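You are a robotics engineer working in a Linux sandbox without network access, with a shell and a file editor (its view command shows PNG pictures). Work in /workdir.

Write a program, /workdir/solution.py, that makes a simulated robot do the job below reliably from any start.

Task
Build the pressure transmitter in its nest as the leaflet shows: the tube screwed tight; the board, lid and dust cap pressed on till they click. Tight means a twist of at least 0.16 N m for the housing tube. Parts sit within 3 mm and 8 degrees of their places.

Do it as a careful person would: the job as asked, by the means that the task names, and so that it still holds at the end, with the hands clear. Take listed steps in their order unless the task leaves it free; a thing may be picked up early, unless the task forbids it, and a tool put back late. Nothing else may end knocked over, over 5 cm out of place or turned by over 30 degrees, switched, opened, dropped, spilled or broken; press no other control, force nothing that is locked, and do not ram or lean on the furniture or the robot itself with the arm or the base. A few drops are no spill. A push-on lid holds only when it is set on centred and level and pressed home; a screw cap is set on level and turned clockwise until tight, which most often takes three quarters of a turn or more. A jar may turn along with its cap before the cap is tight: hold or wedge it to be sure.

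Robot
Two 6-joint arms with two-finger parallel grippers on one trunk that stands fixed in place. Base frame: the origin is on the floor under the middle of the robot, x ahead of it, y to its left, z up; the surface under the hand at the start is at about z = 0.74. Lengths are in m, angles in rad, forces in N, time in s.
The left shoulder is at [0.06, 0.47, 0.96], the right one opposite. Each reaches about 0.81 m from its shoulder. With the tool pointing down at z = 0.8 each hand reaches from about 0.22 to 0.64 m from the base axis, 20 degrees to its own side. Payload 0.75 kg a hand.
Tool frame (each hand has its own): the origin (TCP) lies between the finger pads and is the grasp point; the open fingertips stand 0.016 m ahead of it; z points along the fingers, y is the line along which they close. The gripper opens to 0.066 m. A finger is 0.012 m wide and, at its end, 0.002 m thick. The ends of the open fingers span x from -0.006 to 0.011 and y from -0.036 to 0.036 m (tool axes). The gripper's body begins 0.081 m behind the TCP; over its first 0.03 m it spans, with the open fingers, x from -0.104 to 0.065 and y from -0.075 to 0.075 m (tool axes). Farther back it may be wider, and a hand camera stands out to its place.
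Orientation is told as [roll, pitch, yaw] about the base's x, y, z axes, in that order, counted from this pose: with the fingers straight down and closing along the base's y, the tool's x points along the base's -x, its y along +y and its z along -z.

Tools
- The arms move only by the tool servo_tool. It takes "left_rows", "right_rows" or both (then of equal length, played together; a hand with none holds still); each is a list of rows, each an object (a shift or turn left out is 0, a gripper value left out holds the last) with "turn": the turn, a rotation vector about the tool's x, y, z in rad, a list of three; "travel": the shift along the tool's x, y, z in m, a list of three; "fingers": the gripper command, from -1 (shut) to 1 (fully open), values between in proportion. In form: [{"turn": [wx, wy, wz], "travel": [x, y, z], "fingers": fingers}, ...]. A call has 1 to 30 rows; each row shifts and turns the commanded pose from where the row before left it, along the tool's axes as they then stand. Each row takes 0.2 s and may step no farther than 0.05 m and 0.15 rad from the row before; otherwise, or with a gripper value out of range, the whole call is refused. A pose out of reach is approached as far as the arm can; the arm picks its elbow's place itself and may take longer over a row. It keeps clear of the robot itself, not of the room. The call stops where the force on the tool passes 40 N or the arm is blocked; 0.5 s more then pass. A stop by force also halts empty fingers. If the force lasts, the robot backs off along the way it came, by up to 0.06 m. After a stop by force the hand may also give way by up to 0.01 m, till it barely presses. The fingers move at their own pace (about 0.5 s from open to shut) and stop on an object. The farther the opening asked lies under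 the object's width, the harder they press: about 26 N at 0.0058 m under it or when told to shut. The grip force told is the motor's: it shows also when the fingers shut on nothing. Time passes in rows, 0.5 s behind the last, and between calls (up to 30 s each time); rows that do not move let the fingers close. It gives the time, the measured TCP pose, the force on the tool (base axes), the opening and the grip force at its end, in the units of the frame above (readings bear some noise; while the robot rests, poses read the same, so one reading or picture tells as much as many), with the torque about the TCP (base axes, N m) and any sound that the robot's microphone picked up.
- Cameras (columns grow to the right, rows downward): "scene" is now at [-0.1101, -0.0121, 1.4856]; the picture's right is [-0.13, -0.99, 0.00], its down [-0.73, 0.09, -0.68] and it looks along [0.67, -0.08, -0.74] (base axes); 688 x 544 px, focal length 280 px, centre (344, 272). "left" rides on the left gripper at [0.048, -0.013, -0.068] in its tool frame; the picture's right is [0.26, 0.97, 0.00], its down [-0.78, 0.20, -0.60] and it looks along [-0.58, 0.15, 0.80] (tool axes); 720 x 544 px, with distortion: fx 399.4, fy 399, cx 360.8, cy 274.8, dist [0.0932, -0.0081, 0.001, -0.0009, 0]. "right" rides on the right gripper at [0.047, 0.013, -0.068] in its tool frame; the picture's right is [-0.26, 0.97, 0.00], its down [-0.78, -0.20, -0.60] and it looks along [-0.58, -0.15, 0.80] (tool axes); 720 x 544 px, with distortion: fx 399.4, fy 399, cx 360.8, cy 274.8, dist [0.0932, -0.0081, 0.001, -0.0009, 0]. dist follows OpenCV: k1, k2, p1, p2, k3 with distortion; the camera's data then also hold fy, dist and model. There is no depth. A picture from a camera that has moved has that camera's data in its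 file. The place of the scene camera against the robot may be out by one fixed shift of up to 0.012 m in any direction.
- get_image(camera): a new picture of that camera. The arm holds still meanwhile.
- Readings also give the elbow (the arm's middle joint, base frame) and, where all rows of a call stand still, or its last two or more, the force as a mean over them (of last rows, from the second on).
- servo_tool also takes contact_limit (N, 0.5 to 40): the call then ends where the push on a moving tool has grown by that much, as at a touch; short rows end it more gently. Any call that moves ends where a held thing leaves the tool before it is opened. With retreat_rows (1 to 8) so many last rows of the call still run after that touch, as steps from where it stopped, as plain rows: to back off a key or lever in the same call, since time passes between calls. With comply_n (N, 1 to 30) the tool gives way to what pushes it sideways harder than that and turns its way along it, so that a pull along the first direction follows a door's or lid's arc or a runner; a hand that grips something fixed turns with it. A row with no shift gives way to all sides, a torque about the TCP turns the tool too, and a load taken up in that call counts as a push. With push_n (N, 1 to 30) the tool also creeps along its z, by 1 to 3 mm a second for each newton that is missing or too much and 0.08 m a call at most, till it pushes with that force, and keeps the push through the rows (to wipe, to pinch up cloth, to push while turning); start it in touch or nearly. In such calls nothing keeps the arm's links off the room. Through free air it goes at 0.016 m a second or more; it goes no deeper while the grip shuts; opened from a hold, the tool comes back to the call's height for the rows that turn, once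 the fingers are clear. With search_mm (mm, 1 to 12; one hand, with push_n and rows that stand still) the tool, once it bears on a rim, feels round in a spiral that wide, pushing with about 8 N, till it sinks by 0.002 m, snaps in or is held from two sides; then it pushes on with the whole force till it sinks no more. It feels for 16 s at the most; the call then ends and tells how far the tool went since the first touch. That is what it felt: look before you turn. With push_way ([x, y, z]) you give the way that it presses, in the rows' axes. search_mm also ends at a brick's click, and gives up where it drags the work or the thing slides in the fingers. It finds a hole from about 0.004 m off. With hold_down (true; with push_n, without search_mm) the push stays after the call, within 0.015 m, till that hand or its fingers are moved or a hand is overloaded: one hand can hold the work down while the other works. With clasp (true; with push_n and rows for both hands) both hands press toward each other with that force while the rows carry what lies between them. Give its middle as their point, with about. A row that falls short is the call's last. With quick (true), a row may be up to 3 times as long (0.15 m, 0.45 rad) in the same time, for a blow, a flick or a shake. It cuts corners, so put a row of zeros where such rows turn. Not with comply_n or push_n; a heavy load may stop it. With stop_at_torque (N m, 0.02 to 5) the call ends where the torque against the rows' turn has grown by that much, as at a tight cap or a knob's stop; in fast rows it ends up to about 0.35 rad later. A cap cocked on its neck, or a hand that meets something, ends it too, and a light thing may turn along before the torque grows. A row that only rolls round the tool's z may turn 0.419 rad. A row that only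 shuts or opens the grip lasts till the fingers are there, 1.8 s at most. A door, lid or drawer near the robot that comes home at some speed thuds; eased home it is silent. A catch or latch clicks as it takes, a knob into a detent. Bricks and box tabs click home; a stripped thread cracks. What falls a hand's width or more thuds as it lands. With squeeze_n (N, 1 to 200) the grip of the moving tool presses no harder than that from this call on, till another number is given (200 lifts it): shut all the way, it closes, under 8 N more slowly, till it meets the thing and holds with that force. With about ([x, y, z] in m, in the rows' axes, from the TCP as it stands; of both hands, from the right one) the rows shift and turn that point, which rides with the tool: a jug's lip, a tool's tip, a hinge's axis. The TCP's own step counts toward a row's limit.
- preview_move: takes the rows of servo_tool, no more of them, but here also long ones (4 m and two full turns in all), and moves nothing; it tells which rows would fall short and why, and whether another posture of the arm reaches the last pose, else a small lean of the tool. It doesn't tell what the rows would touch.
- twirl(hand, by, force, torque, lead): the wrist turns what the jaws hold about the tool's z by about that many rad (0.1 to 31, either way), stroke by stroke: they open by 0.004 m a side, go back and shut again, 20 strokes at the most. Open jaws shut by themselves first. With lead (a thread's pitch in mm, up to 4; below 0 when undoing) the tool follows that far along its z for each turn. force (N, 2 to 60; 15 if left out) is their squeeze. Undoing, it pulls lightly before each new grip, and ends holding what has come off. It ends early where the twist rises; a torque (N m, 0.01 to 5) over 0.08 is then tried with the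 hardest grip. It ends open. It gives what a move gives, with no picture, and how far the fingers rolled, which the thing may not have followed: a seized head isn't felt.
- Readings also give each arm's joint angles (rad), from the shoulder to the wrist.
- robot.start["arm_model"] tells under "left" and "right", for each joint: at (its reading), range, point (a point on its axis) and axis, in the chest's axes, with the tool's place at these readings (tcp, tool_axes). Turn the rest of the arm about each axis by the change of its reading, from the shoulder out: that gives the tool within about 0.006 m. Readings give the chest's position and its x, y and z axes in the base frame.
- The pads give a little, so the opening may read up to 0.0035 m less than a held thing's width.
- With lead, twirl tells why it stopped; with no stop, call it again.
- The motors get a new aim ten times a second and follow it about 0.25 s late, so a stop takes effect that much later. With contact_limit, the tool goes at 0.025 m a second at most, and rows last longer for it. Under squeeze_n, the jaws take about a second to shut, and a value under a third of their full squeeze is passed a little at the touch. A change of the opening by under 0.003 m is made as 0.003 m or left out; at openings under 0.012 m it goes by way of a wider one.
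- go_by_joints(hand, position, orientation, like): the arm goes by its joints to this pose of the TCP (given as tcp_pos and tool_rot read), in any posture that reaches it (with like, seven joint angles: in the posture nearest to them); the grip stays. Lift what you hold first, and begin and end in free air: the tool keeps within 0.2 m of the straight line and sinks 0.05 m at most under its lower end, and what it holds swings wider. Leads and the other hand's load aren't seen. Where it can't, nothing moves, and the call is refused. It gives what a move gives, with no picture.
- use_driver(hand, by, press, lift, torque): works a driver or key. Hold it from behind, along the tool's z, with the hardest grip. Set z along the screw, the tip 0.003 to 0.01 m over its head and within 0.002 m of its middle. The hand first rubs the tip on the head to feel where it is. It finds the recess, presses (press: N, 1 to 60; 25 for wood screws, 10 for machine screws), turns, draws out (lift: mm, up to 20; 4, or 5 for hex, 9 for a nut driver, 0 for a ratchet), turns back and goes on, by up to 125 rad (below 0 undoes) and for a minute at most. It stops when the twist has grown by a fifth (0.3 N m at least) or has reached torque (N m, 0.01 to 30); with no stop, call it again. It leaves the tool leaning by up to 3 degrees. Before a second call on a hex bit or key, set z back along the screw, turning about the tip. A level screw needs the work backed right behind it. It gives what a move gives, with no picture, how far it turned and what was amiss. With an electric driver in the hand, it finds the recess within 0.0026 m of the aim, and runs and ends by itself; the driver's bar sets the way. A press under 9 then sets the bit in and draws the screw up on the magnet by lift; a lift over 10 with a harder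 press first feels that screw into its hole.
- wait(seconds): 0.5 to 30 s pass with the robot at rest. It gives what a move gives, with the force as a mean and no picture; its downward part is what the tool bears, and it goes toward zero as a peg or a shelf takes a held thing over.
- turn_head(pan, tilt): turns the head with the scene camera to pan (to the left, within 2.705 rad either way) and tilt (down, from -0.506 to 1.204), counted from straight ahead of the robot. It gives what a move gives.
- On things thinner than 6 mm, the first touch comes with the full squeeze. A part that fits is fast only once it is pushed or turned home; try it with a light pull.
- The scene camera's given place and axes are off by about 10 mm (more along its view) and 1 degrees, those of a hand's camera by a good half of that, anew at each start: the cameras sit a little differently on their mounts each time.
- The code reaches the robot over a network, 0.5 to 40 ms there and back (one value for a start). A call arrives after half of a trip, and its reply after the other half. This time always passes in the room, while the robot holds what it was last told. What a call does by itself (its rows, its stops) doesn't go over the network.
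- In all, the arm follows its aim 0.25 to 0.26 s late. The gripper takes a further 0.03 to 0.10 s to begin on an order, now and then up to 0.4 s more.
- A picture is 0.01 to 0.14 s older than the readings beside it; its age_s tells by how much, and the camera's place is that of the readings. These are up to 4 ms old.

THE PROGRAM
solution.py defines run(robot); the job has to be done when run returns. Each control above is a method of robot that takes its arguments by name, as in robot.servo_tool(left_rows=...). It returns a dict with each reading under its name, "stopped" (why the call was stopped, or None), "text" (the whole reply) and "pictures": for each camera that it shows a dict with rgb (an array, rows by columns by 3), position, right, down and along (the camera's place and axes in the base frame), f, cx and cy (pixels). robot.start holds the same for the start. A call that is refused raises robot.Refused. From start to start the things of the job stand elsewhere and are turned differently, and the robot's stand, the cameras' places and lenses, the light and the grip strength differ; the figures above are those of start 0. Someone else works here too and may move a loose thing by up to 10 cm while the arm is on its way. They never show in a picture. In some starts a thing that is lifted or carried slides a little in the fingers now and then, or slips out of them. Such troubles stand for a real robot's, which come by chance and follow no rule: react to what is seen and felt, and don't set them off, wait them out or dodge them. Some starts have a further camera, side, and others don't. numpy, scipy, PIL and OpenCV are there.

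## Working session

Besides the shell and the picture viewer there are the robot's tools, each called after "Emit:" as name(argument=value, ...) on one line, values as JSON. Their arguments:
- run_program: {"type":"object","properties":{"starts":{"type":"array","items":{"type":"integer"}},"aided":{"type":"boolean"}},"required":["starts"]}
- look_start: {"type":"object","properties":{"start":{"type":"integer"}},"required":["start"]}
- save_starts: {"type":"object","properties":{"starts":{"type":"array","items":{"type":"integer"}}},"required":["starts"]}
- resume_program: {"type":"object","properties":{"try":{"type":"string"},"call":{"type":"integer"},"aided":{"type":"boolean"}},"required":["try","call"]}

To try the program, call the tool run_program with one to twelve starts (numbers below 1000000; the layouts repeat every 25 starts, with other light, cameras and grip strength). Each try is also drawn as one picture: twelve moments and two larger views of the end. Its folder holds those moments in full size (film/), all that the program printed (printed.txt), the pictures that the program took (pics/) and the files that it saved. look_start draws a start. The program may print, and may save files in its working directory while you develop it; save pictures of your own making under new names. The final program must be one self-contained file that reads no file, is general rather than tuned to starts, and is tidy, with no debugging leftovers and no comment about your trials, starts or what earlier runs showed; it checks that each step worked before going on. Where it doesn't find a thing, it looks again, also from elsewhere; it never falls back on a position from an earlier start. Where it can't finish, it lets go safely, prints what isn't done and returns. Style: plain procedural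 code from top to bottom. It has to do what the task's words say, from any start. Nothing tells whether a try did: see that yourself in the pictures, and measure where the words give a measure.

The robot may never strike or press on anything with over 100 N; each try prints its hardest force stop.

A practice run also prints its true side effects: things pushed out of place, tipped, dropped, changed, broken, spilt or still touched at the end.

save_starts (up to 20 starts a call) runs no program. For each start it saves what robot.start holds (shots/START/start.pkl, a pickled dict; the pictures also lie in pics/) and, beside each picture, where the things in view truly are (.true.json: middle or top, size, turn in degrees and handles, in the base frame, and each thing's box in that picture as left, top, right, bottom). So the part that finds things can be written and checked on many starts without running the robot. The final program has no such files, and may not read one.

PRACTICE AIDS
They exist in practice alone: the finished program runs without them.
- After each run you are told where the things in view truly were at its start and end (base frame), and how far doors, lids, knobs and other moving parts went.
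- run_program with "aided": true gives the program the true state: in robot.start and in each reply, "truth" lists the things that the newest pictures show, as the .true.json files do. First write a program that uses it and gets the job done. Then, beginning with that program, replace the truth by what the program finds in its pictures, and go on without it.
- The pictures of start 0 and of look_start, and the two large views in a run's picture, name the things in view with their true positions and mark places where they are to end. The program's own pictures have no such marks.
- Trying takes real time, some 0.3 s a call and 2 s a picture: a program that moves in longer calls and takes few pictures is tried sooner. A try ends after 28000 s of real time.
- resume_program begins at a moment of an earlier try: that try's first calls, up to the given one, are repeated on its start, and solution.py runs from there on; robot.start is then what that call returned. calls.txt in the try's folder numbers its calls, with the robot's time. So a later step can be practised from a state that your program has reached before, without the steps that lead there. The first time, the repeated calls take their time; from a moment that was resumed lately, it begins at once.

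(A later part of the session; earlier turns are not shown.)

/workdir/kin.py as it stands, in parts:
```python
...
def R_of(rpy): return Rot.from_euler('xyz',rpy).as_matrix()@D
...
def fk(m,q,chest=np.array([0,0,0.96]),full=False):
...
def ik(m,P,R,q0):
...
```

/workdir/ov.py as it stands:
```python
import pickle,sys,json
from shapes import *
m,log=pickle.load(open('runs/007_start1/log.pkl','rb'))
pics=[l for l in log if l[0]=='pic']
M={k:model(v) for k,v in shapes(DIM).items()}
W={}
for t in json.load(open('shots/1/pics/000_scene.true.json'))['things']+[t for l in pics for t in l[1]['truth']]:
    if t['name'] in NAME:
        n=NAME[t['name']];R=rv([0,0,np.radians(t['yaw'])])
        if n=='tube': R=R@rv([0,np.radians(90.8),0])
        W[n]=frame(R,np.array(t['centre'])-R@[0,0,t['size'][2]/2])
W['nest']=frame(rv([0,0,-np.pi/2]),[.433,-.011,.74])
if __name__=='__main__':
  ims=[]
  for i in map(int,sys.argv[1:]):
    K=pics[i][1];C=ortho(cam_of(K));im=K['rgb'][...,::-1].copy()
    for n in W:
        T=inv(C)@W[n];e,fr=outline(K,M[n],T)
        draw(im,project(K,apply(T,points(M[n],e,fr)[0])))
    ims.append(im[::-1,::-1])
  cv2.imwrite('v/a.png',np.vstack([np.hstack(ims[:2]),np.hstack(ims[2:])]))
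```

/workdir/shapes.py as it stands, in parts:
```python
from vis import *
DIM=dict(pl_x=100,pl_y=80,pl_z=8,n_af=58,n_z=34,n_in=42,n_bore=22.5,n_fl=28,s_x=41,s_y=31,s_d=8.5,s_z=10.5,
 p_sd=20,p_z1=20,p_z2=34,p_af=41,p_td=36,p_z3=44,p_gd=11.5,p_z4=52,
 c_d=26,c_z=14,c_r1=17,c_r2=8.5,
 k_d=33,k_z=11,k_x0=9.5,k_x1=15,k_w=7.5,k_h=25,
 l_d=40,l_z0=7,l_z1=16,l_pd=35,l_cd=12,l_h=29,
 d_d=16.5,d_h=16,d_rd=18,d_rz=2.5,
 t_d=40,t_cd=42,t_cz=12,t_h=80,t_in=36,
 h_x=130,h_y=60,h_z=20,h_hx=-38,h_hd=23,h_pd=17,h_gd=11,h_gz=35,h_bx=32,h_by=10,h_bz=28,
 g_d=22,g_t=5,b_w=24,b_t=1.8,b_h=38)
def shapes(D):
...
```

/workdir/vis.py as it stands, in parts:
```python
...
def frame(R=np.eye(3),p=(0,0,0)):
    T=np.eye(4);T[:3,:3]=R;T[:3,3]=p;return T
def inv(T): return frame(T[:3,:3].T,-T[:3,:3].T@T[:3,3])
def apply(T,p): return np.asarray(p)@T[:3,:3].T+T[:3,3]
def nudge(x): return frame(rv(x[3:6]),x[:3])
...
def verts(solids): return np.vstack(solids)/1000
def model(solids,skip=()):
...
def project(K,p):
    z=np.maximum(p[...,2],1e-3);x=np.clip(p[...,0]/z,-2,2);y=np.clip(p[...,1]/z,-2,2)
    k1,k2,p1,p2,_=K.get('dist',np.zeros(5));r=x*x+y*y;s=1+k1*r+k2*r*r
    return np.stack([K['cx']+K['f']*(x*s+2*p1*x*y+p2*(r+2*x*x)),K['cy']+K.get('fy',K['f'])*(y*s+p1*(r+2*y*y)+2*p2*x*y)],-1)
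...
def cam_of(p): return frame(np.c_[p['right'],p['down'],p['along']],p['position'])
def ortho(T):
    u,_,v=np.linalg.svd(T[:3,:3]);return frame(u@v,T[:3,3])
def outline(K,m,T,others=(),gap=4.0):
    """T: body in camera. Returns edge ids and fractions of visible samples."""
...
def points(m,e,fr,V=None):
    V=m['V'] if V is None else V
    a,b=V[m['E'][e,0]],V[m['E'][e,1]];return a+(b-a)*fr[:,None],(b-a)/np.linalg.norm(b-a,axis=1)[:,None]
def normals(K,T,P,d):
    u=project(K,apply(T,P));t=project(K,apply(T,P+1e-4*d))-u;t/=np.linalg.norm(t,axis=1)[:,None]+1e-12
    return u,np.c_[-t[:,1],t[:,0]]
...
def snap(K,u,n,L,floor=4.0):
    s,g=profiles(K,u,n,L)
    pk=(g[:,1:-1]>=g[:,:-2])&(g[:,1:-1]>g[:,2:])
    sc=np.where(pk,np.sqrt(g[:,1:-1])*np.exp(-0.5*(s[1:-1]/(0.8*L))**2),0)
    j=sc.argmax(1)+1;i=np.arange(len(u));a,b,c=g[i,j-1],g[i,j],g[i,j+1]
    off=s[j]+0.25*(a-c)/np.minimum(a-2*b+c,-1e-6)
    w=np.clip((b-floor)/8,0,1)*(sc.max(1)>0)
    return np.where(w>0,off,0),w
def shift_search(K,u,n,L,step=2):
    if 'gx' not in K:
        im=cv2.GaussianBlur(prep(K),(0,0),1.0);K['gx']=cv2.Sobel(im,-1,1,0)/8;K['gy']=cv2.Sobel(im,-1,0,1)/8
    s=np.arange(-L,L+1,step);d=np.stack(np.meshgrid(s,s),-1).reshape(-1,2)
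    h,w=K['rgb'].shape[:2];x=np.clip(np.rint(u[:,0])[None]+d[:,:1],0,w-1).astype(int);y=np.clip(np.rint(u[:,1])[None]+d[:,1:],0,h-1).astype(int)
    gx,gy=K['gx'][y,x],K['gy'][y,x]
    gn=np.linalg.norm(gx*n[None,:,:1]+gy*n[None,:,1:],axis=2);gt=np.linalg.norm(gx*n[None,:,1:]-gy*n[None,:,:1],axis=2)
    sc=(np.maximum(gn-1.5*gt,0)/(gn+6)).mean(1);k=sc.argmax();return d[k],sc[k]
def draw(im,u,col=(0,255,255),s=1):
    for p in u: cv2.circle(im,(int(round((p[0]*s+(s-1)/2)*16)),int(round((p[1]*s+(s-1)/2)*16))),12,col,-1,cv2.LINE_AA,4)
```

View /workdir/v/a.png

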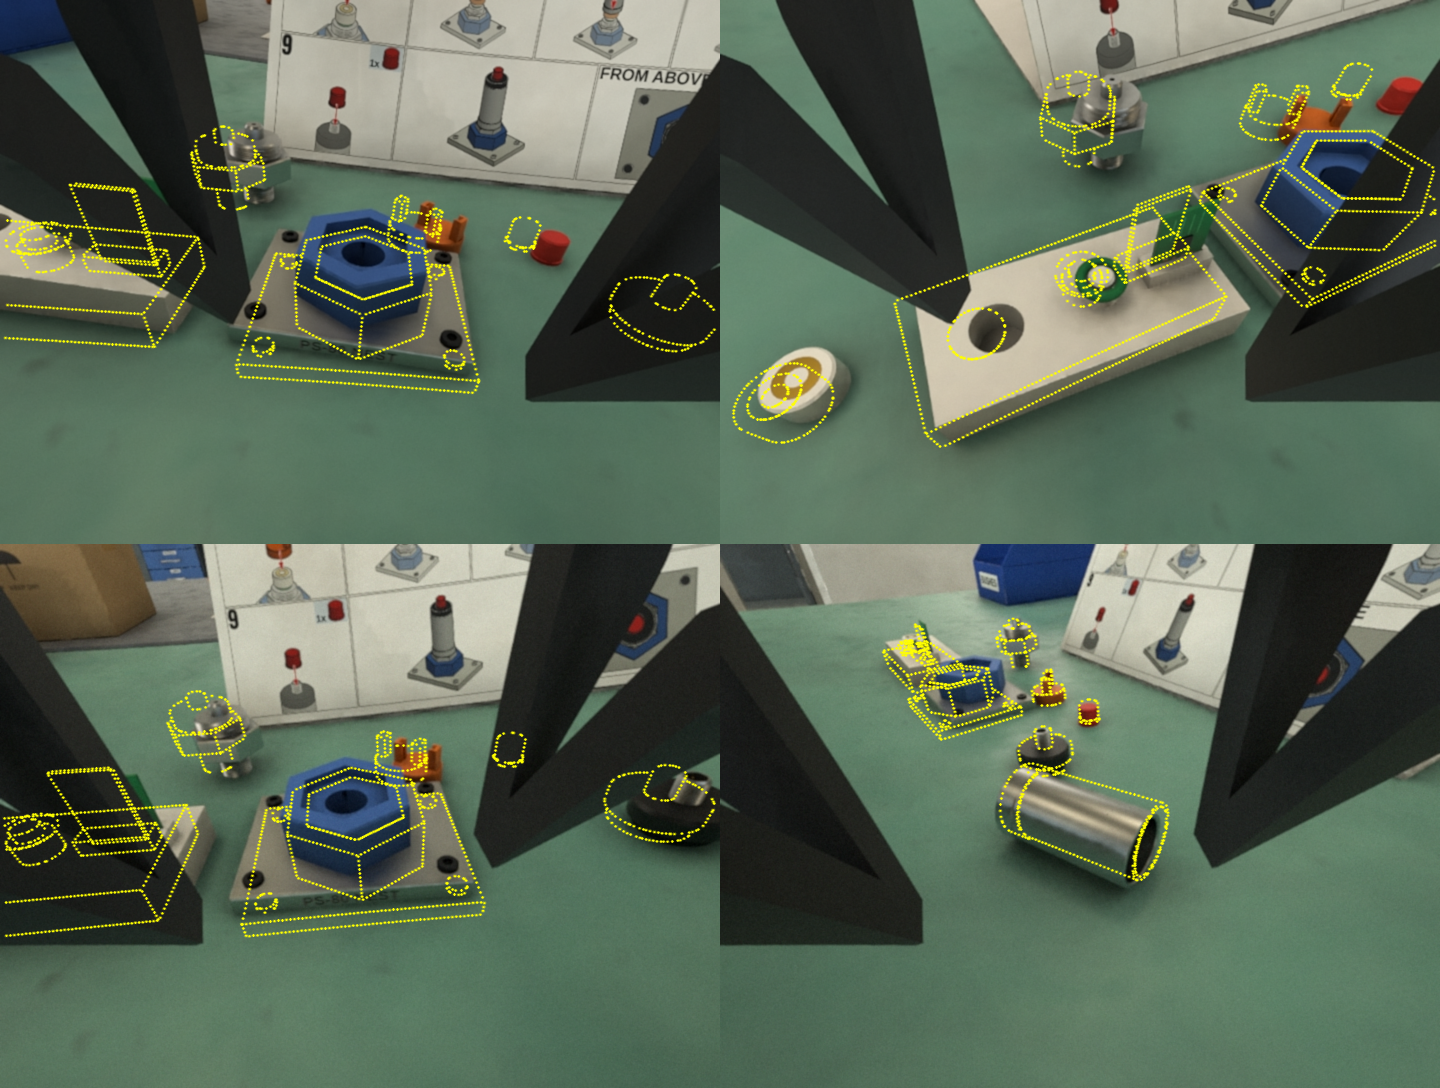

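```bash
cd /workdir; cat > bundle.py <<'E'
import pickle,sys,json
from ov import *
np.set_printoptions(precision=3,suppress=True,linewidth=200)
W['nest']=frame(rv([0,0,-np.pi/2]),[.446,-.014,.74])
FM={}
for c in('left','right'):
    g=np.percentile([l[1]['rgb'].max(2) for l in pics if l[1]['cam']==c],80,axis=0)
    FM[c]=cv2.dilate(cv2.morphologyEx((g<85).astype(np.uint8),cv2.MORPH_OPEN,np.ones((5,5))),np.ones((11,11)))>0
def samples(K,C,n,W,M,gap=3):
    T=inv(C)@W[n]
    if T[2,3]<0.03 or np.linalg.norm(T[:3,3])>0.45: return None
    e,fr=outline(K,M[n],T,[(M[o],inv(C)@W[o],0) for o in W if o!=n],gap)
    if len(e)<12: return None
    P,d=points(M[n],e,fr);u,nn=normals(K,T,P,d);ok=~FM[K['cam']][u[:,1].astype(int),u[:,0].astype(int)]
    if ok.sum()<12: return None
    return e[ok],fr[ok],P[ok],u[ok],nn[ok]
def jac(K,T,P,n,f,k):
    u=project(K,apply(T,P));return np.stack([((project(K,apply(f(np.eye(k)[i]*1e-6),P))-u)*n).sum(1)/1e-6 for i in range(k)],1)
from scipy.optimize import least_squares
def init(K):
    C0=ortho(cam_of(K));C=C0
    for L in (56,24,10):
        X=[];U=[];Wt=[]
        for n in W:
            s=samples(K,C,n,W,M,5)
            if s is None: continue
            d,sc=shift_search(K,s[3],s[4],L)
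            X.append(apply(W[n],s[2].mean(0)));U.append(project(K,apply(inv(C),X[-1]))+d);Wt.append(sc*min(1,len(s[0])/40)*3)
        X,U,Wt=map(np.array,(X,U,Wt))
        def f(x):
            r=(project(K,apply(inv(C0@nudge(x)),X))-U)/3
            r=r*(np.sqrt(np.log1p((r**2).sum(1))/((r**2).sum(1)+1e-9))*Wt)[:,None]
            return np.r_[r.ravel(),x[:3]/0.012,x[3:]/0.05]
        best=None
        for i in range(len(X)):
            d=(U[i]-project(K,apply(inv(C0),X[i])))/400
            r=least_squares(f,np.array([0,0,0,d[1],-d[0],0]))
            if best is None or r.cost<best.cost: best=r
        C=C0@nudge(best.x)
    return C
def solve(Cs,W,D,L,free):
    S=shapes(D);M={k:model(v) for k,v in S.items()}
    names=list(W);nc=6*len(Cs);no=3*len(names);N=nc+no+len(free)
    dV={n:[] for n in names}
    for j,k in enumerate(free):
        S2=shapes({**D,k:D[k]+0.01})
        for n in names:
            v=verts(S2[n])
            if np.abs(v-M[n]['V']).max()>0: dV[n].append((j,v))
    H=np.zeros((N,N));b=np.zeros(N);st=[]
    for i,l in enumerate(pics):
        K=l[1];C=Cs[i];rs=[]
        for oi,n in enumerate(names):
            s=samples(K,C,n,W,M)
            if s is None: continue
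            e,fr,P,u,nn=s;off,w=snap(K,u,nn,L);T=inv(C)@W[n]
            J=np.zeros((len(u),N))
            J[:,6*i:6*i+6]=jac(K,T,P,nn,lambda x:inv(C@nudge(x))@W[n],6)
            J[:,nc+3*oi:nc+3*oi+3]=jac(K,T,P,nn,lambda x:inv(C)@move(W[n],x),3)
            for j,v in dV[n]: J[:,nc+no+j]=((project(K,apply(T,points(M[n],e,fr,v)[0]))-u)*nn).sum(1)/0.01
            w=w/(1+(off/(0.2*L+0.1))**2)/4
            H+=J.T@(J*w[:,None]);b+=J.T@(w*off);rs+=list(np.abs(off))
        st.append(np.median(rs))
    for i in range(len(Cs)): H[6*i:6*i+6,6*i:6*i+6]+=np.diag(1/np.array([.003]*3+[.02]*3)**2)
    for oi,n in enumerate(names):
        k=slice(nc+3*oi,nc+3*oi+3);sg=np.array([.0003,.0003,.005]) if n!='nest' else np.array([.02,.02,.2])
        e=np.r_[(W0[n]-W[n])[:2,3],Rot.from_matrix(W0[n][:3,:3]@W[n][:3,:3].T).as_rotvec()[2]]
        H[k,k]+=np.diag(1/sg**2);b[k]+=e/sg**2
    for j,k in enumerate(free): H[nc+no+j,nc+no+j]+=1/1.5**2;b[nc+no+j]+=(DIM[k]-D[k])/1.5**2
    x=np.linalg.solve(H,b)
    Cs=[C@nudge(x[6*i:6*i+6]) for i,C in enumerate(Cs)]
    W={n:move(W[n],x[nc+3*oi:nc+3*oi+3]) for oi,n in enumerate(names)}
    D={**D,**{k:D[k]+x[nc+no+j] for j,k in enumerate(free)}}
    return Cs,W,D,np.array(st)
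def move(T,x): return frame(rv([0,0,x[2]])@T[:3,:3],T[:3,3]+[x[0],x[1],0])
W0=dict(W)
def show(Cs,W,D,idx,out='v/a.png'):
    M={k:model(v) for k,v in shapes(D).items()};ims=[]
    for i in idx:
        K=pics[i][1];im=K['rgb'][...,::-1].copy()
        for n in W:
            s=samples(K,Cs[i],n,W,M,5)
            if s: draw(im,s[3])
        ims.append(im[::-1,::-1])
    cv2.imwrite(out,np.vstack([np.hstack(ims[:2]),np.hstack(ims[2:])]))
if __name__=='__main__':
    Cs=[init(l[1]) for l in pics];D=dict(DIM)
    for L in (10,8,8,6,6,5,5,4,4,3,3,3,2,2):
        Cs,W,D,st=solve(Cs,W,D,L,[k for k in DIM if L<10]);print(L,np.median(st))
    print(st);print({k:round(float(v),2) for k,v in D.items()});print(W['nest'])
    pickle.dump((Cs,W,D),open('bundle.pkl','wb'));show(Cs,W,D,[1,7,19,32])
E
time python3 bundle.py
```

```text
10 1.4230250138789415
8 0.9971917649090756
8 0.6576302349567413
6 0.49018655461259186
6 0.4495981875807047
5 0.3685652054846287
5 0.3295666575431824
4 0.3279578164219856
4 0.278721209615469
3 0.2437630631029606
3 0.19205166772007942
3 0.17227839678525925
2 0.12601447850465775
2 0.1299792230129242
[0.084 0.105 0.07  0.095 0.101 0.187 0.08  0.094 0.121 0.135 0.165 0.092 0.101 0.089 0.213 0.098 0.123 0.123 0.215 0.142 0.125 0.236 0.115 0.305 0.382 0.    0.369 0.367 0.442 0.332 0.231 0.294 0.617
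 0.369]
{'pl_x': 101.89, 'pl_y': 75.75, 'pl_z': 7.84, 'n_af': 56.85, 'n_z': 34.59, 'n_in': 39.72, 'n_bore': 22.5, 'n_fl': 28.0, 's_x': 40.79, 's_y': 32.67, 's_d': 7.6, 's_z': 8.83, 'p_sd': 20.49, 'p_z1': 17.98, 'p_z2': 33.99, 'p_af': 40.77, 'p_td': 34.06, 'p_z3': 43.27, 'p_gd': 11.78, 'p_z4': 50.81, 'c_d': 25.85, 'c_z': 13.37, 'c_r1': 16.78, 'c_r2': 7.96, 'k_d': 31.8, 'k_z': 10.87, 'k_x0': 9.56, 'k_x1': 14.73, 'k_w': 7.85, 'k_h': 24.8, 'l_d': 38.97, 'l_z0': 4.78, 'l_z1': 16.74, 'l_pd': 30.36, 'l_cd': 12.06, 'l_h': 28.29, 'd_d': 17.33, 'd_h': 15.57, 'd_rd': 19.03, 'd_rz': -0.11, 't_d': 39.09, 't_cd': 40.8, 't_cz': 11.49, 't_h': 77.88, 't_in': 33.75, 'h_x': 130.18, 'h_y': 60.02, 'h_z': 21.56, 'h_hx': -36.1, 'h_hd': 22.45, 'h_pd': 15.82, 'h_gd': 10.98, 'h_gz': 34.47, 'h_bx': 29.99, 'h_by': 11.92, 'h_bz': 30.54, 'g_d': 21.92, 'g_t': 4.14, 'b_w': 24.16, 'b_t': 0.0, 'b_h': 37.54}
[[ 0.001  1.     0.     0.446]
 [-1.     0.001  0.    -0.011]
 [ 0.     0.     1.     0.74 ]
 [ 0.     0.     0.     1.   ]]
real	0m39.840s
user	0m58.654s
sys	0m1.585s
```

View /workdir/v/a.png

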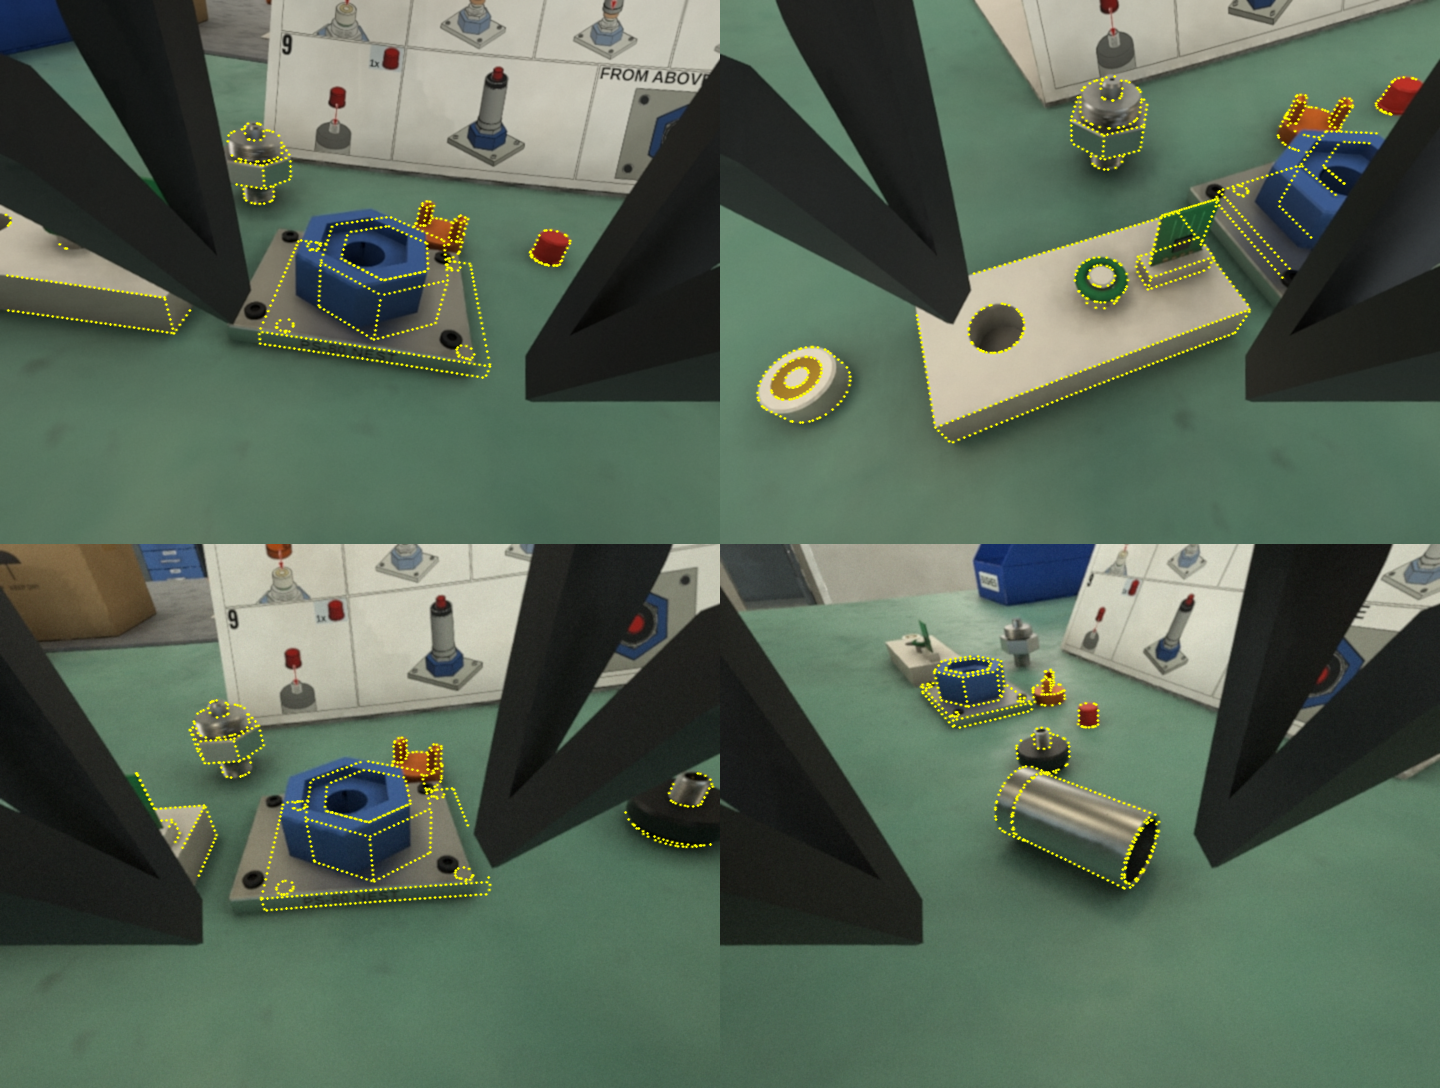

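```bash
cd /workdir; python3 - <<'E'
import re
s=open('bundle.py').read()
s=s.replace("[.446,-.014,.74]","[.45,0,.74]")
s=s.replace("N=nc+no+len(free)","N=nc+no+len(free)+8")
s=s.replace("            w=w/(1+(off","""            for j,(k,dk) in enumerate(LK):
                J[:,N-8+4*(K['cam']=='right')+j]=((project(lens(K,np.eye(4)[j]*1e-3),apply(T,P))-u)*nn).sum(1)/1e-3
            w=w/(1+(off""")
s=s.replace("    x=np.linalg.solve(H,b)","""    H[N-8:,N-8:]+=np.eye(8)*(1e-2 if L<6 else 1e6)
    x=np.linalg.solve(H,b)
    for l in pics: l[1].update(lens(l[1],x[N-8:][4*(l[1]['cam']=='right'):][:4]))""")
s=s.replace("def solve(","""LK=[('f',1),('cx',1),('cy',1),('k1',.01)]
def lens(K,x): return dict(f=K['f']+x[0],fy=K['fy']+x[0],cx=K['cx']+x[1],cy=K['cy']+x[2],dist=K['dist']+[0.01*x[3],0,0,0,0])
def solve(""")
s=s.replace("print(W['nest'])","print(W['nest']);print([[pics[i][1][k] for k in('f','cx','cy','dist')] for i in(0,30)])")
s=s.replace("(10,8,8,6,6,5,5,4,4,3,3,3,2,2)","(10,8,8,6,6,5,5,4,4,3,3,3,3,3,2,2,2,2)")
open('bundle.py','w').write(s)
s=open('shapes.py').read()
s=s.replace("h_z=20,h_hx=-38","h_z=22,h_hx=-36").replace("h_bx=32,h_by=10,h_bz=28","h_bx=30,h_by=12,h_bz=30").replace("p_z1=20","p_z1=18").replace("p_td=36","p_td=34").replace("n_af=58","n_af=60").replace("pl_y=80","pl_y=84")
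open('shapes.py','w').write(s)
E
time python3 bundle.py | tail -12
```

```text
2 0.26575711742043495
2 0.25249017030000687
2 0.2415940761566162
2 0.24712447822093964
[0.168 0.267 0.174 0.133 0.141 0.25  0.118 0.114 0.188 0.169 0.136 0.153 0.264 0.151 0.247 0.088 0.112 0.212 0.247 0.33  0.25  0.323 0.    0.29  0.351 0.287 0.376 0.417 0.344 0.398 0.222 0.327 0.396
 0.344]
{'pl_x': 102.59, 'pl_y': 84.03, 'pl_z': 8.4, 'n_af': 59.15, 'n_z': 35.17, 'n_in': 41.6, 'n_bore': 22.5, 'n_fl': 28.0, 's_x': 44.86, 's_y': 32.08, 's_d': 9.64, 's_z': 11.39, 'p_sd': 20.3, 'p_z1': 18.0, 'p_z2': 33.99, 'p_af': 40.72, 'p_td': 33.97, 'p_z3': 43.27, 'p_gd': 11.81, 'p_z4': 51.78, 'c_d': 25.88, 'c_z': 13.4, 'c_r1': 16.8, 'c_r2': 7.94, 'k_d': 31.76, 'k_z': 10.98, 'k_x0': 9.51, 'k_x1': 14.69, 'k_w': 7.88, 'k_h': 24.81, 'l_d': 39.13, 'l_z0': 5.51, 'l_z1': 16.7, 'l_pd': 30.44, 'l_cd': 12.09, 'l_h': 28.44, 'd_d': 17.34, 'd_h': 15.59, 'd_rd': 18.99, 'd_rz': -0.12, 't_d': 39.24, 't_cd': 40.75, 't_cz': 11.57, 't_h': 78.59, 't_in': 33.56, 'h_x': 130.01, 'h_y': 59.97, 'h_z': 21.5, 'h_hx': -36.03, 'h_hd': 22.42, 'h_pd': 15.82, 'h_gd': 10.98, 'h_gz': 34.87, 'h_bx': 29.95, 'h_by': 11.96, 'h_bz': 30.43, 'g_d': 21.93, 'g_t': 3.96, 'b_w': 24.07, 'b_t': 0.01, 'b_h': 37.25}
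[[-0.    1.    0.    0.45]
 [-1.   -0.    0.    0.  ]
 [ 0.    0.    1.    0.74]
 [ 0.    0.    0.    1.  ]]
[[np.float64(397.51135781912535), np.float64(360.91991797859794), np.float64(274.401095252798), array([ 0.09 , -0.008,  0.001, -0.001,  0.   ])], [np.float64(397.1355589695141), np.float64(360.4914308391498), np.float64(273.2397764399077), array([ 0.089, -0.008,  0.001, -0.001,  0.   ])]]
real	0m45.273s
user	1m10.815s
sys	0m1.293s
```

View /workdir/v/a.png

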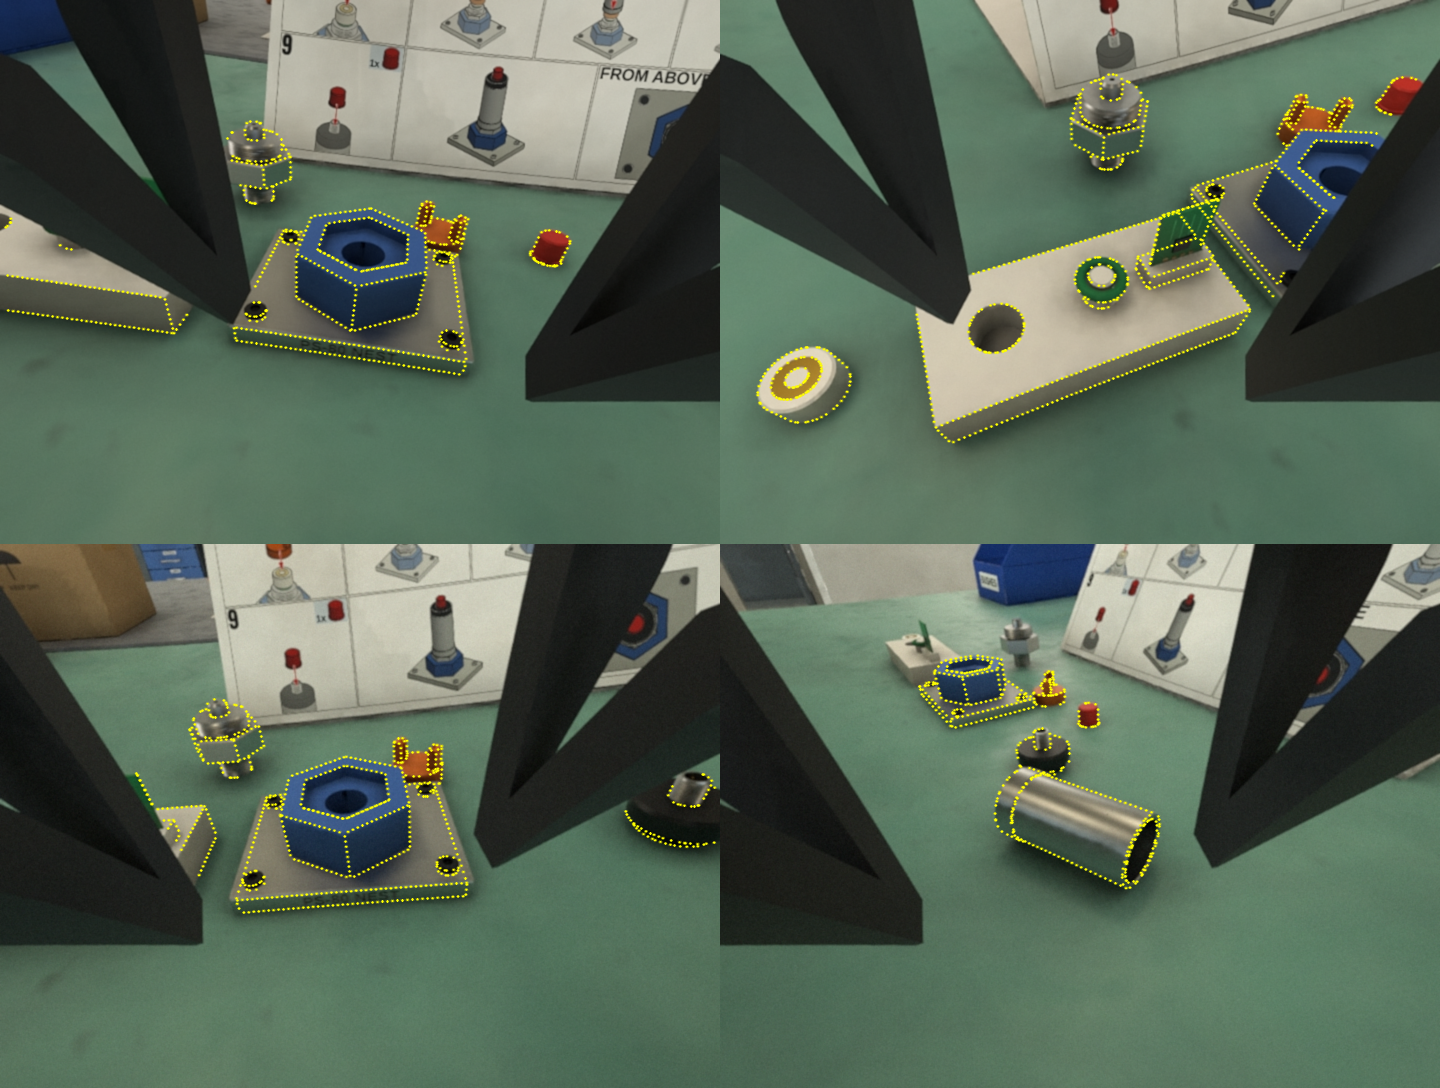

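```bash
cd /workdir; python3 - <<'E'
s=open('shapes.py').read()
s=s.replace("pl_x=100,pl_y=84,pl_z=8,n_af=60,n_z=34","pl_x=110,pl_y=84,pl_z=8,n_af=60,n_z=35").replace("s_x=41,s_y=31,s_d=8.5,s_z=10.5","s_x=45,s_y=32,s_d=9.6,s_z=11").replace("d_d=16.5","d_d=16.8").replace("k_d=33","k_d=32").replace("l_pd=35","l_pd=33").replace("t_in=36","t_in=34.5").replace("g_t=5","g_t=4.5")
open('shapes.py','w').write(s)
s=open('bundle.py').read()
s=s.replace("(10,8,8,6,6,5,5,4,4,3,3,3,3,3,2,2,2,2)","(10,10,10,8,6,6,5,5,4,4,3,3,3,3,3,3,3,3,2,2,2,2)").replace("[k for k in DIM if L<10]","[k for k in DIM if L<8 and k not in('t_h','h_x','b_t','d_rz','d_rd','c_z','h_y','l_d')]").replace("(1e-2 if L<6 else 1e6)","(1e-1 if L<4 else 1e6)")
open('bundle.py','w').write(s)
E
time python3 bundle.py | tail -10
cat > errm.py <<'E'
import pickle
from ov import *
from kin import *
from scipy.optimize import least_squares
np.set_printoptions(precision=2,suppress=True,linewidth=200)
Cs,W,D_=pickle.load(open('bundle.pkl','rb'))
for h in('left','right'):
    I=[i for i,l in enumerate(pics) if l[1]['cam']==h]
    Q=[];Ct=[];Tr=[];Cr=[]
    for i in I:
        r=pics[i][2];T=frame(R_of(r[h+'_tool_rot']),r[h+'_tcp_pos'])
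        q,e=ik(m[h],T[:3,3],T[:3,:3],r[h+'_joint angles']);Q.append(q);Tr.append(T);Cr.append(ortho(cam_of(pics[i][1])))
        E=inv(T)@Cs[i]@inv(Cr[-1])@T
        print(i,q[[0,1,3,4,5,6]],(q-r[h+'_joint angles'])[[0,1,3,4,5,6]]*1000,E[:3,3]*1000,np.degrees(Rot.from_matrix(E[:3,:3]).as_rotvec()),(inv(T)@Cr[-1])[:3,3]*1000)
    X=inv(Tr[0])@Cr[0]
    def grav(q):
        P,R,J,pt=fk(m[h],q,full=True)
        ms=[(1,.5*(pt[1]+pt[2]),0.8),(2,pt[3],0.8),(5,pt[5],1.0)]
        t=np.zeros(6)
        for k,c,ma in ms:
            for j in range(k+1): t[j]+=J[3:,j]@np.cross(c-pt[j],[0,0,-9.81*ma])
        return t
    G=[grav(q) for q in Q]
    for mode in(0,1):
      def f(x):
        out=[]
        for q,g,i in zip(Q,G,I):
            qq=q.copy();qq[[0,1,3,4,5,6]]+=x[:6]+mode*x[12:18]*g
            P,R=fk(m[h],qq);E=inv(frame(R,P)@X@nudge(x[6:12]))@Cs[i]
            out+=list(E[:3,3]*1000)+list(Rot.from_matrix(E[:3,:3]).as_rotvec()*200)
        return np.r_[out,x[:6]/.05,x[6:9]/.005,x[9:12]/.01,x[12:]/.05]
      r=least_squares(f,np.zeros(18),loss='soft_l1');print(h,mode,r.x*1000);print(r.fun[:-18].reshape(-1,6).std(0))
    print(r.fun[:-18].reshape(-1,6))
E
python3 errm.py
```

```text
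2 0.2812063880264759
2 0.2766798362135887
[0.201 0.275 0.24  0.149 0.187 0.302 0.136 0.135 0.186 0.175 0.16  0.143 0.208 0.171 0.278 0.102 0.125 0.309 0.291 0.283 0.265 0.313 0.275 0.302 0.329 0.376 0.407 0.35  0.441 0.449 0.3   0.341 0.36
 0.353]
{'pl_x': 109.74, 'pl_y': 84.07, 'pl_z': 8.34, 'n_af': 59.02, 'n_z': 35.26, 'n_in': 41.66, 'n_bore': 22.5, 'n_fl': 28.0, 's_x': 44.97, 's_y': 32.09, 's_d': 9.57, 's_z': 11.58, 'p_sd': 20.34, 'p_z1': 18.01, 'p_z2': 34.03, 'p_af': 40.74, 'p_td': 34.0, 'p_z3': 43.32, 'p_gd': 11.81, 'p_z4': 51.8, 'c_d': 25.59, 'c_z': 14.0, 'c_r1': 16.8, 'c_r2': 8.01, 'k_d': 31.82, 'k_z': 10.91, 'k_x0': 9.52, 'k_x1': 14.68, 'k_w': 7.91, 'k_h': 24.79, 'l_d': 40.0, 'l_z0': 6.87, 'l_z1': 16.15, 'l_pd': 30.87, 'l_cd': 12.18, 'l_h': 28.38, 'd_d': 17.29, 'd_h': 15.7, 'd_rd': 18.0, 'd_rz': 2.5, 't_d': 39.97, 't_cd': 41.24, 't_cz': 11.79, 't_h': 80.0, 't_in': 33.66, 'h_x': 130.0, 'h_y': 60.0, 'h_z': 21.58, 'h_hx': -36.03, 'h_hd': 22.43, 'h_pd': 15.86, 'h_gd': 11.0, 'h_gz': 33.99, 'h_bx': 29.92, 'h_by': 11.96, 'h_bz': 30.51, 'g_d': 21.92, 'g_t': 4.14, 'b_w': 23.85, 'b_t': 1.8, 'b_h': 37.2}
[[-0.001  1.     0.     0.45 ]
 [-1.    -0.001  0.     0.   ]
 [ 0.     0.     1.     0.74 ]
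 [ 0.     0.     0.     1.   ]]
[[np.float64(397.45738464634485), np.float64(360.5768300981891), np.float64(274.74280929451857), array([ 0.089, -0.008,  0.001, -0.001,  0.   ])], [np.float64(397.2236278724023), np.float64(359.7039887425445), np.float64(273.63565210383575), array([ 0.089, -0.008,  0.001, -0.001,  0.   ])]]
0 [ 0.93  0.89  0.9  -0.    1.36  0.02] [-0.23 -1.34  1.82  0.18 -1.08 -0.59] [-2.    4.88  1.64] [ 0.05 -0.11 -4.74] [ 47.26 -12.53 -67.8 ]
1 [ 1.1   0.74  1.23 -0.27  1.    1.02] [-0.54 -1.3  -0.05 -0.24  0.12  0.5 ] [-1.16  5.4   1.96] [ 0.37 -0.11 -4.74] [ 46.95 -12.84 -67.69]
2 [ 0.76  0.67  1.37  0.28  0.94 -1.01] [-0.64  0.48 -0.52  1.1   2.61 -2.  ] [-2.3   4.73  1.15] [-0.06 -0.11 -4.66] [ 47.16 -12.37 -67.27]
3 [0.7  0.94 0.82 0.   1.39 0.02] [-0.78  0.08  0.1   0.31  1.12 -0.12] [-1.61  4.51  0.84] [-0.21 -0.34 -4.8 ] [ 47.19 -12.58 -67.5 ]
4 [ 0.86  0.79  1.16 -0.26  1.03  1.01] [ 0.15 -0.39  0.04 -0.01  0.42  0.03] [-1.1   5.51  1.06] [ 0.34 -0.06 -4.74] [ 46.94 -12.96 -67.61]
5 [ 0.53  0.71  1.32  0.28  0.95 -0.99] [ 0.24  1.36 -0.84  0.33  0.75 -0.82] [-2.09  4.89  1.32] [-0.2  -0.02 -4.82] [ 47.37 -12.34 -67.91]
6 [0.74 0.84 1.06 0.01 1.56 0.01] [-1.2  -0.7  -0.42 -1.41 -0.59 -0.76] [-2.27  5.07  1.93] [ 0.02  0.06 -4.83] [ 47.11 -12.71 -67.99]
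7 [0.75 0.52 1.58 0.   1.05 0.03] [ 0.39  0.   -0.34  0.31 -0.31 -1.51] [-1.84  5.03  1.55] [ 0.01 -0.06 -4.8 ] [ 46.93 -12.71 -67.78]
8 [ 0.96  0.44  1.77 -0.34  0.79  1.16] [ 0.83  0.45 -0.89  0.25 -0.23  0.33] [-1.54  4.99  1.21] [ 0.21  0.06 -4.78] [ 47.13 -12.61 -67.13]
9 [ 0.53  0.38  1.87  0.35  0.74 -1.13] [-0.14 -0.06  0.77 -0.97 -1.04  1.24] [-2.34  5.05  1.5 ] [-0.14  0.03 -4.71] [ 47.29 -12.37 -67.75]
10 [0.79 0.93 0.85 0.01 1.67 0.02] [-0.81  2.22 -2.71  2.36  1.73  0.57] [-2.09  4.89  1.89] [ 0.03 -0.04 -4.78] [ 47.17 -12.35 -67.87]
11 [ 0.79  0.64  1.39 -0.    1.12  0.02] [ 0.56 -0.33  0.17 -0.03 -1.44  0.71] [-2.07  4.98  1.49] [ 0.08 -0.08 -4.78] [ 47.03 -12.42 -67.6 ]
12 [ 0.97  0.54  1.62 -0.32  0.83  1.09] [ 0.74  0.01  0.14  0.97 -0.27 -1.89] [-1.61  5.48  1.31] [ 0.27  0.09 -4.81] [ 47.42 -12.92 -67.48]
13 [ 0.62  0.48  1.72  0.32  0.78 -1.07] [-0.99  0.07  0.18 -0.31 -0.01  0.22] [-2.44  4.83  1.04] [-0.17  0.01 -4.71] [ 47.34 -12.14 -67.31]
14 [ 0.84  0.21  2.26 -0.25  0.13  0.31] [ -1.38   1.23  -0.58  12.34  -1.4  -11.63] [-1.91  4.78  1.22] [ 0.04 -0.09 -4.85] [ 47.18 -12.61 -67.47]
15 [0.53 0.57 1.51 0.01 1.37 0.03] [ 0.31 -0.05  0.42  0.37  0.79 -1.46] [-2.4   5.42  2.11] [ 0.06 -0.02 -4.84] [ 47.01 -12.94 -67.73]
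16 [0.54 0.35 1.92 0.   0.89 0.04] [ 0.86  0.52  0.51  0.51  1.33 -0.21] [-2.18  4.89  2.  ] [-0.17 -0.17 -4.92] [ 46.88 -12.69 -67.68]
left 0 [ 1.16 -1.09  2.32 -1.28 -3.96 82.93  4.25  2.07  3.5   0.24  1.24 -2.06  0.    0.    0.    0.    0.    0.  ]
[0.34 0.27 0.36 0.37 0.36 0.23]
left 1 [ 1.14  5.   -7.81 -1.29 -4.96 82.92  4.15  2.47  3.37 -0.38  1.05 -2.2   0.   -0.68  2.89  3.39 -2.23  0.  ]
[0.25 0.29 0.29 0.37 0.38 0.23]
[[ 0.18 -0.23 -0.06  0.25 -0.36  0.03]
 [ 0.42 -0.41  0.47 -0.26 -0.59 -0.22]
 [ 0.02  0.07  0.13 -0.3  -0.37  0.23]
 [-0.36 -0.77 -0.72 -0.95  0.21  0.14]
 [ 0.4   0.06 -0.19 -0.22 -0.52 -0.25]
 [ 0.02  0.11 -0.43 -0.07  0.4   0.11]
 [-0.14  0.17  0.18  0.8  -0.02 -0.36]
 [-0.15  0.23 -0.24  0.13  0.29 -0.11]
 [-0.1   0.05  0.22 -0.05  0.11  0.13]
 [-0.05  0.39 -0.09  0.14 -0.27  0.32]
 [ 0.26 -0.23  0.17  0.01 -0.06  0.14]
 [ 0.18  0.24  0.07  0.26 -0.08 -0.15]
 [ 0.15  0.13  0.01  0.12 -0.05 -0.13]
 [ 0.    0.38 -0.03  0.12 -0.1   0.27]
 [-0.02 -0.12 -0.15  0.01  0.74  0.33]
 [-0.1   0.1   0.44  0.38  0.1  -0.4 ]
 [-0.64 -0.23  0.23 -0.5   0.76 -0.2 ]]
17 [ 0.91  0.82  1.04 -0.    1.29  0.02] [ 0.56 -1.25  0.12 -1.85 -1.42  1.34] [-5.36 -0.36  1.26] [ 0.53 -1.29 -1.4 ] [ 46.79  12.91 -65.96]
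18 [ 0.73  0.61  1.47  0.29  0.89 -1.03] [-0.65 -0.79  2.06 -0.2  -1.31  0.4 ] [-5.09 -2.95  0.61] [ 1.62  0.34 -1.58] [ 47.21  12.07 -65.76]
19 [ 1.09  0.69  1.34 -0.28  0.96  1.04] [-0.12 -1.21  0.89 -0.2  -0.99  0.67] [-1.    2.52 -0.23] [-1.24 -1.05 -1.7 ] [ 47.63  13.08 -66.04]
20 [ 0.78  0.9   0.89 -0.    1.37  0.03] [-0.31  0.54 -2.01 -1.67  0.92 -0.7 ] [-4.75 -0.63  0.28] [ 0.65 -1.26 -1.29] [ 46.97  13.07 -65.98]
21 [ 0.58  0.65  1.41  0.29  0.92 -1.04] [ 1.15  0.57 -1.11 -1.14  0.81 -0.86] [-4.5  -3.19 -0.23] [ 1.69  0.29 -1.55] [ 47.33  12.64 -65.96]
22 [ 0.98  0.75  1.22 -0.27  1.02  1.05] [ 0.59  0.25  0.12 -1.   -0.2  -0.68] [-6.31  1.66  0.41] [-1.38  0.62 -1.06] [ 47.73  13.13 -66.14]
23 [ 0.69  0.73  1.23 -0.    1.19  0.03] [ 0.59 -0.64 -1.42  0.3   0.51  0.48] [-4.03 -0.95 -0.11] [ 0.65 -1.29 -1.37] [ 46.86  13.11 -66.28]
24 [ 0.47  0.53  1.64  0.32  0.82 -1.1 ] [ 0.14 -0.73  0.49  1.58 -1.55  0.81] [-3.59 -2.97 -0.98] [ 1.76  0.42 -1.58] [ 47.31  12.34 -66.03]
25 [ 0.91  0.62  1.48 -0.31  0.9   1.13] [-0.5  -2.17  1.58 -1.25  0.23  1.12] [-0.12  1.33 -1.6 ] [-1.3  -1.03 -1.72] [ 47.73  13.55 -66.05]
26 [0.7  0.77 1.19 0.   1.49 0.02] [ 0.15 -0.06 -1.44 -0.07  0.88 -0.2 ] [-3.84 -1.35  1.76] [ 0.47 -1.34 -1.1 ] [ 46.45  13.09 -66.36]
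27 [0.71 0.46 1.69 0.   1.   0.03] [ 1.23 -0.51  0.75  0.33 -0.84  0.32] [-3.98 -1.14  0.48] [ 0.38 -1.32 -1.52] [ 46.85  12.91 -66.28]
28 [ 0.44  0.31  2.01  0.38  0.69 -1.22] [-0.15 -0.65  0.1   0.93  0.06 -1.91] [-3.1  -3.33 -2.79] [ 1.64  0.97 -1.67] [ 47.14  12.6  -65.83]
29 [ 0.98  0.39  1.86 -0.36  0.76  1.25] [ 0.27 -0.44 -0.01  2.1  -0.49 -2.07] [-0.97  1.41 -1.81] [-1.82 -0.1  -1.63] [ 47.66  13.11 -66.08]
30 [0.57 0.5  1.65 0.01 1.3  0.03] [ 0.19  2.35 -1.47  1.55  2.47 -0.76] [-2.66 -1.64  0.14] [ 0.81 -1.18 -1.1 ] [ 46.78  13.12 -66.38]
31 [ 0.57  0.29  2.01 -0.    0.84  0.04] [ 0.16  0.92 -0.64  0.65 -0.8  -1.01] [-2.66 -1.25 -1.9 ] [ 0.7  -1.21 -1.52] [ 46.99  13.32 -66.2 ]
32 [ 0.23  0.09  2.31  0.43  0.64 -1.35] [ 0.75 -0.63  0.46 -3.32  0.67  4.09] [-0.94 -3.09 -3.42] [ 1.97  1.05 -1.82] [ 47.16  12.67 -66.02]
33 [ 0.91  0.17  2.18 -0.42  0.69  1.39] [ 0.67 -1.02  0.08  0.36 -0.23 -0.72] [ 0.31  1.71 -3.43] [-1.23  0.1  -1.6 ] [ 47.98  13.64 -65.96]
right 0 [  7.75  -7.81  17.21 -12.47 -39.59 -11.32  -1.91   2.97   0.15   9.11  -2.84  -2.19   0.     0.     0.     0.     0.     0.  ]
[0.59 1.75 1.6  1.35 0.82 0.63]
right 1 [  8.24 -35.57  34.87 -11.81 -35.17 -11.15  -2.21   1.8    1.21   9.2   -3.05  -2.26   0.     2.94  -4.93  10.34   6.04   0.  ]
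[0.66 1.48 1.24 1.4  0.79 0.6 ]
[[-0.19 -0.28  0.83 -0.64  0.81  0.2 ]
 [ 0.16  0.57  1.5   0.16  0.1  -0.25]
 [-0.48 -1.58  0.64 -1.44  0.42 -0.41]
 [-0.5  -0.22 -0.89 -0.93  0.25  0.29]
 [ 0.43  0.48 -0.05 -0.27 -0.14 -0.11]
 [ 0.62  4.99  4.04  4.44 -1.59  1.08]
 [-0.42 -0.26 -0.65 -0.76  0.13  0.2 ]
 [ 0.19  0.43 -0.22  0.32 -0.16 -0.12]
 [-1.01 -1.52 -0.4  -1.68  0.42 -0.62]
 [-0.54 -0.73  0.12 -0.32  0.76  1.1 ]
 [-0.32 -0.53  1.36 -0.15  0.57  0.41]
 [-0.06  2.11 -0.19  2.05 -0.06 -0.  ]
 [-0.26  0.16  0.92  0.95  0.18  0.06]
 [ 0.35 -0.13 -0.7   0.05 -0.64  0.15]
 [ 0.74  0.07 -0.53  0.27 -0.92 -0.31]
 [ 0.1   1.36 -1.26  1.45  0.03 -0.33]
 [ 1.99 -0.71 -0.92  0.45 -2.23 -1.58]]
real	0m53.853s
user	1m27.131s
sys	0m1.375s
```

```bash
cd /workdir; cat > stiff.py <<'E'
import pickle
from kin import *
np.set_printoptions(precision=2,suppress=True,linewidth=200)
m,log=pickle.load(open('runs/007_start1/log.pkl','rb'))
I=[0,1,3,4,5,6]
import matplotlib; matplotlib.use('Agg'); import matplotlib.pyplot as plt
fig,ax=plt.subplots(4,6,figsize=(18,10))
for hi,h in enumerate(('left','right')):
    A=[]
    last=None
    for l in log:
        if l[0]=='pic' or h not in l[2]: continue
        r=l[1];P,R=l[2][h]
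        if last is not None and np.allclose(last,P): continue
        last=P
        q,_=ik(m[h],np.array(r[h+'_tcp_pos']),R_of(r[h+'_tool_rot']),r[h+'_joint angles']);qc,_=ik(m[h],P,R,q)
        p,_,J,pt=fk(m[h],q,full=True)
        tau=J.T@np.r_[r[h+'_wrist_force'],r[h+'_torque']]
        g=np.zeros(6)
        for k,c,ma in [(1,.5*(pt[1]+pt[2]),0.8),(2,pt[3],0.8),(5,pt[5],1.0)]:
            for j in range(k+1): g[j]+=J[3:,j]@np.cross(c-pt[j],[0,0,-9.81*ma])
        A.append(np.r_[(q-qc)[I],tau,g,l[0]=='go'])
    A=np.array(A)
    for j in range(6):
        X=np.c_[A[:,6+j],A[:,12+j],np.ones(len(A))];ok=A[:,18]==0
        c=np.linalg.lstsq(X[ok],A[ok,j],rcond=None)[0];print(h,j,c*1000,(A[ok,j]-X[ok]@c).std()*1000)
        ax[2*hi,j].scatter(A[:,6+j],A[:,j]*1000,c=A[:,18]);ax[2*hi+1,j].scatter(A[:,12+j],A[:,j]*1000,c=A[:,18])
plt.tight_layout();plt.savefig('v/a.png',dpi=80)
E
python3 stiff.py; sed -i 's/r=pics\[i\]\[2\];T=frame(R_of(r\[h+._tool_rot.\]),r\[h+._tcp_pos.\])/r=pics[i][2];r0=pics[I[0]][2];T=ortho(cam_of(pics[i][1]))@inv(ortho(cam_of(pics[I[0]][1])))@frame(R_of(r0[h+"_tool_rot"]),r0[h+"_tcp_pos"])/' errm.py; python3 errm.py | grep -A1 -E '^(left|right)'
```

```text
left 0 [ 1.16 -2.31  4.23 -0.15 -4.98 82.25  4.34  2.24  3.55  1.32  1.49 -1.87  0.    0.    0.    0.    0.    0.  ]
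[0.37 0.32 0.38 0.35 0.34 0.19]
left 1 [ 1.16  1.83 -5.64 -0.17 -5.65 82.26  4.24  2.63  3.51  0.47  1.23 -2.06 -0.   -0.49  2.86  5.28 -2.65  0.  ]
[0.27 0.32 0.34 0.36 0.37 0.17]
--
right 0 [  7.4   -9.84  18.71 -13.15 -38.37 -11.56  -1.59   3.06   1.08   9.2   -1.83  -1.54   0.     0.     0.     0.     0.     0.  ]
[0.61 1.87 1.61 1.33 0.8  0.59]
right 1 [  7.85 -40.18  35.2  -12.5  -33.6  -11.45  -1.9    1.57   2.26   9.96  -2.09  -1.66   0.     3.17  -4.69   5.51   5.79   0.  ]
[0.64 1.5  1.22 1.45 0.81 0.62]Traceback (most recent call last):
  File "/workdir/stiff.py", line 6, in <module>
    import matplotlib; matplotlib.use('Agg'); import matplotlib.pyplot as plt
    ^^^^^^^^^^^^^^^^^
ModuleNotFoundError: No module named 'matplotlib'
```

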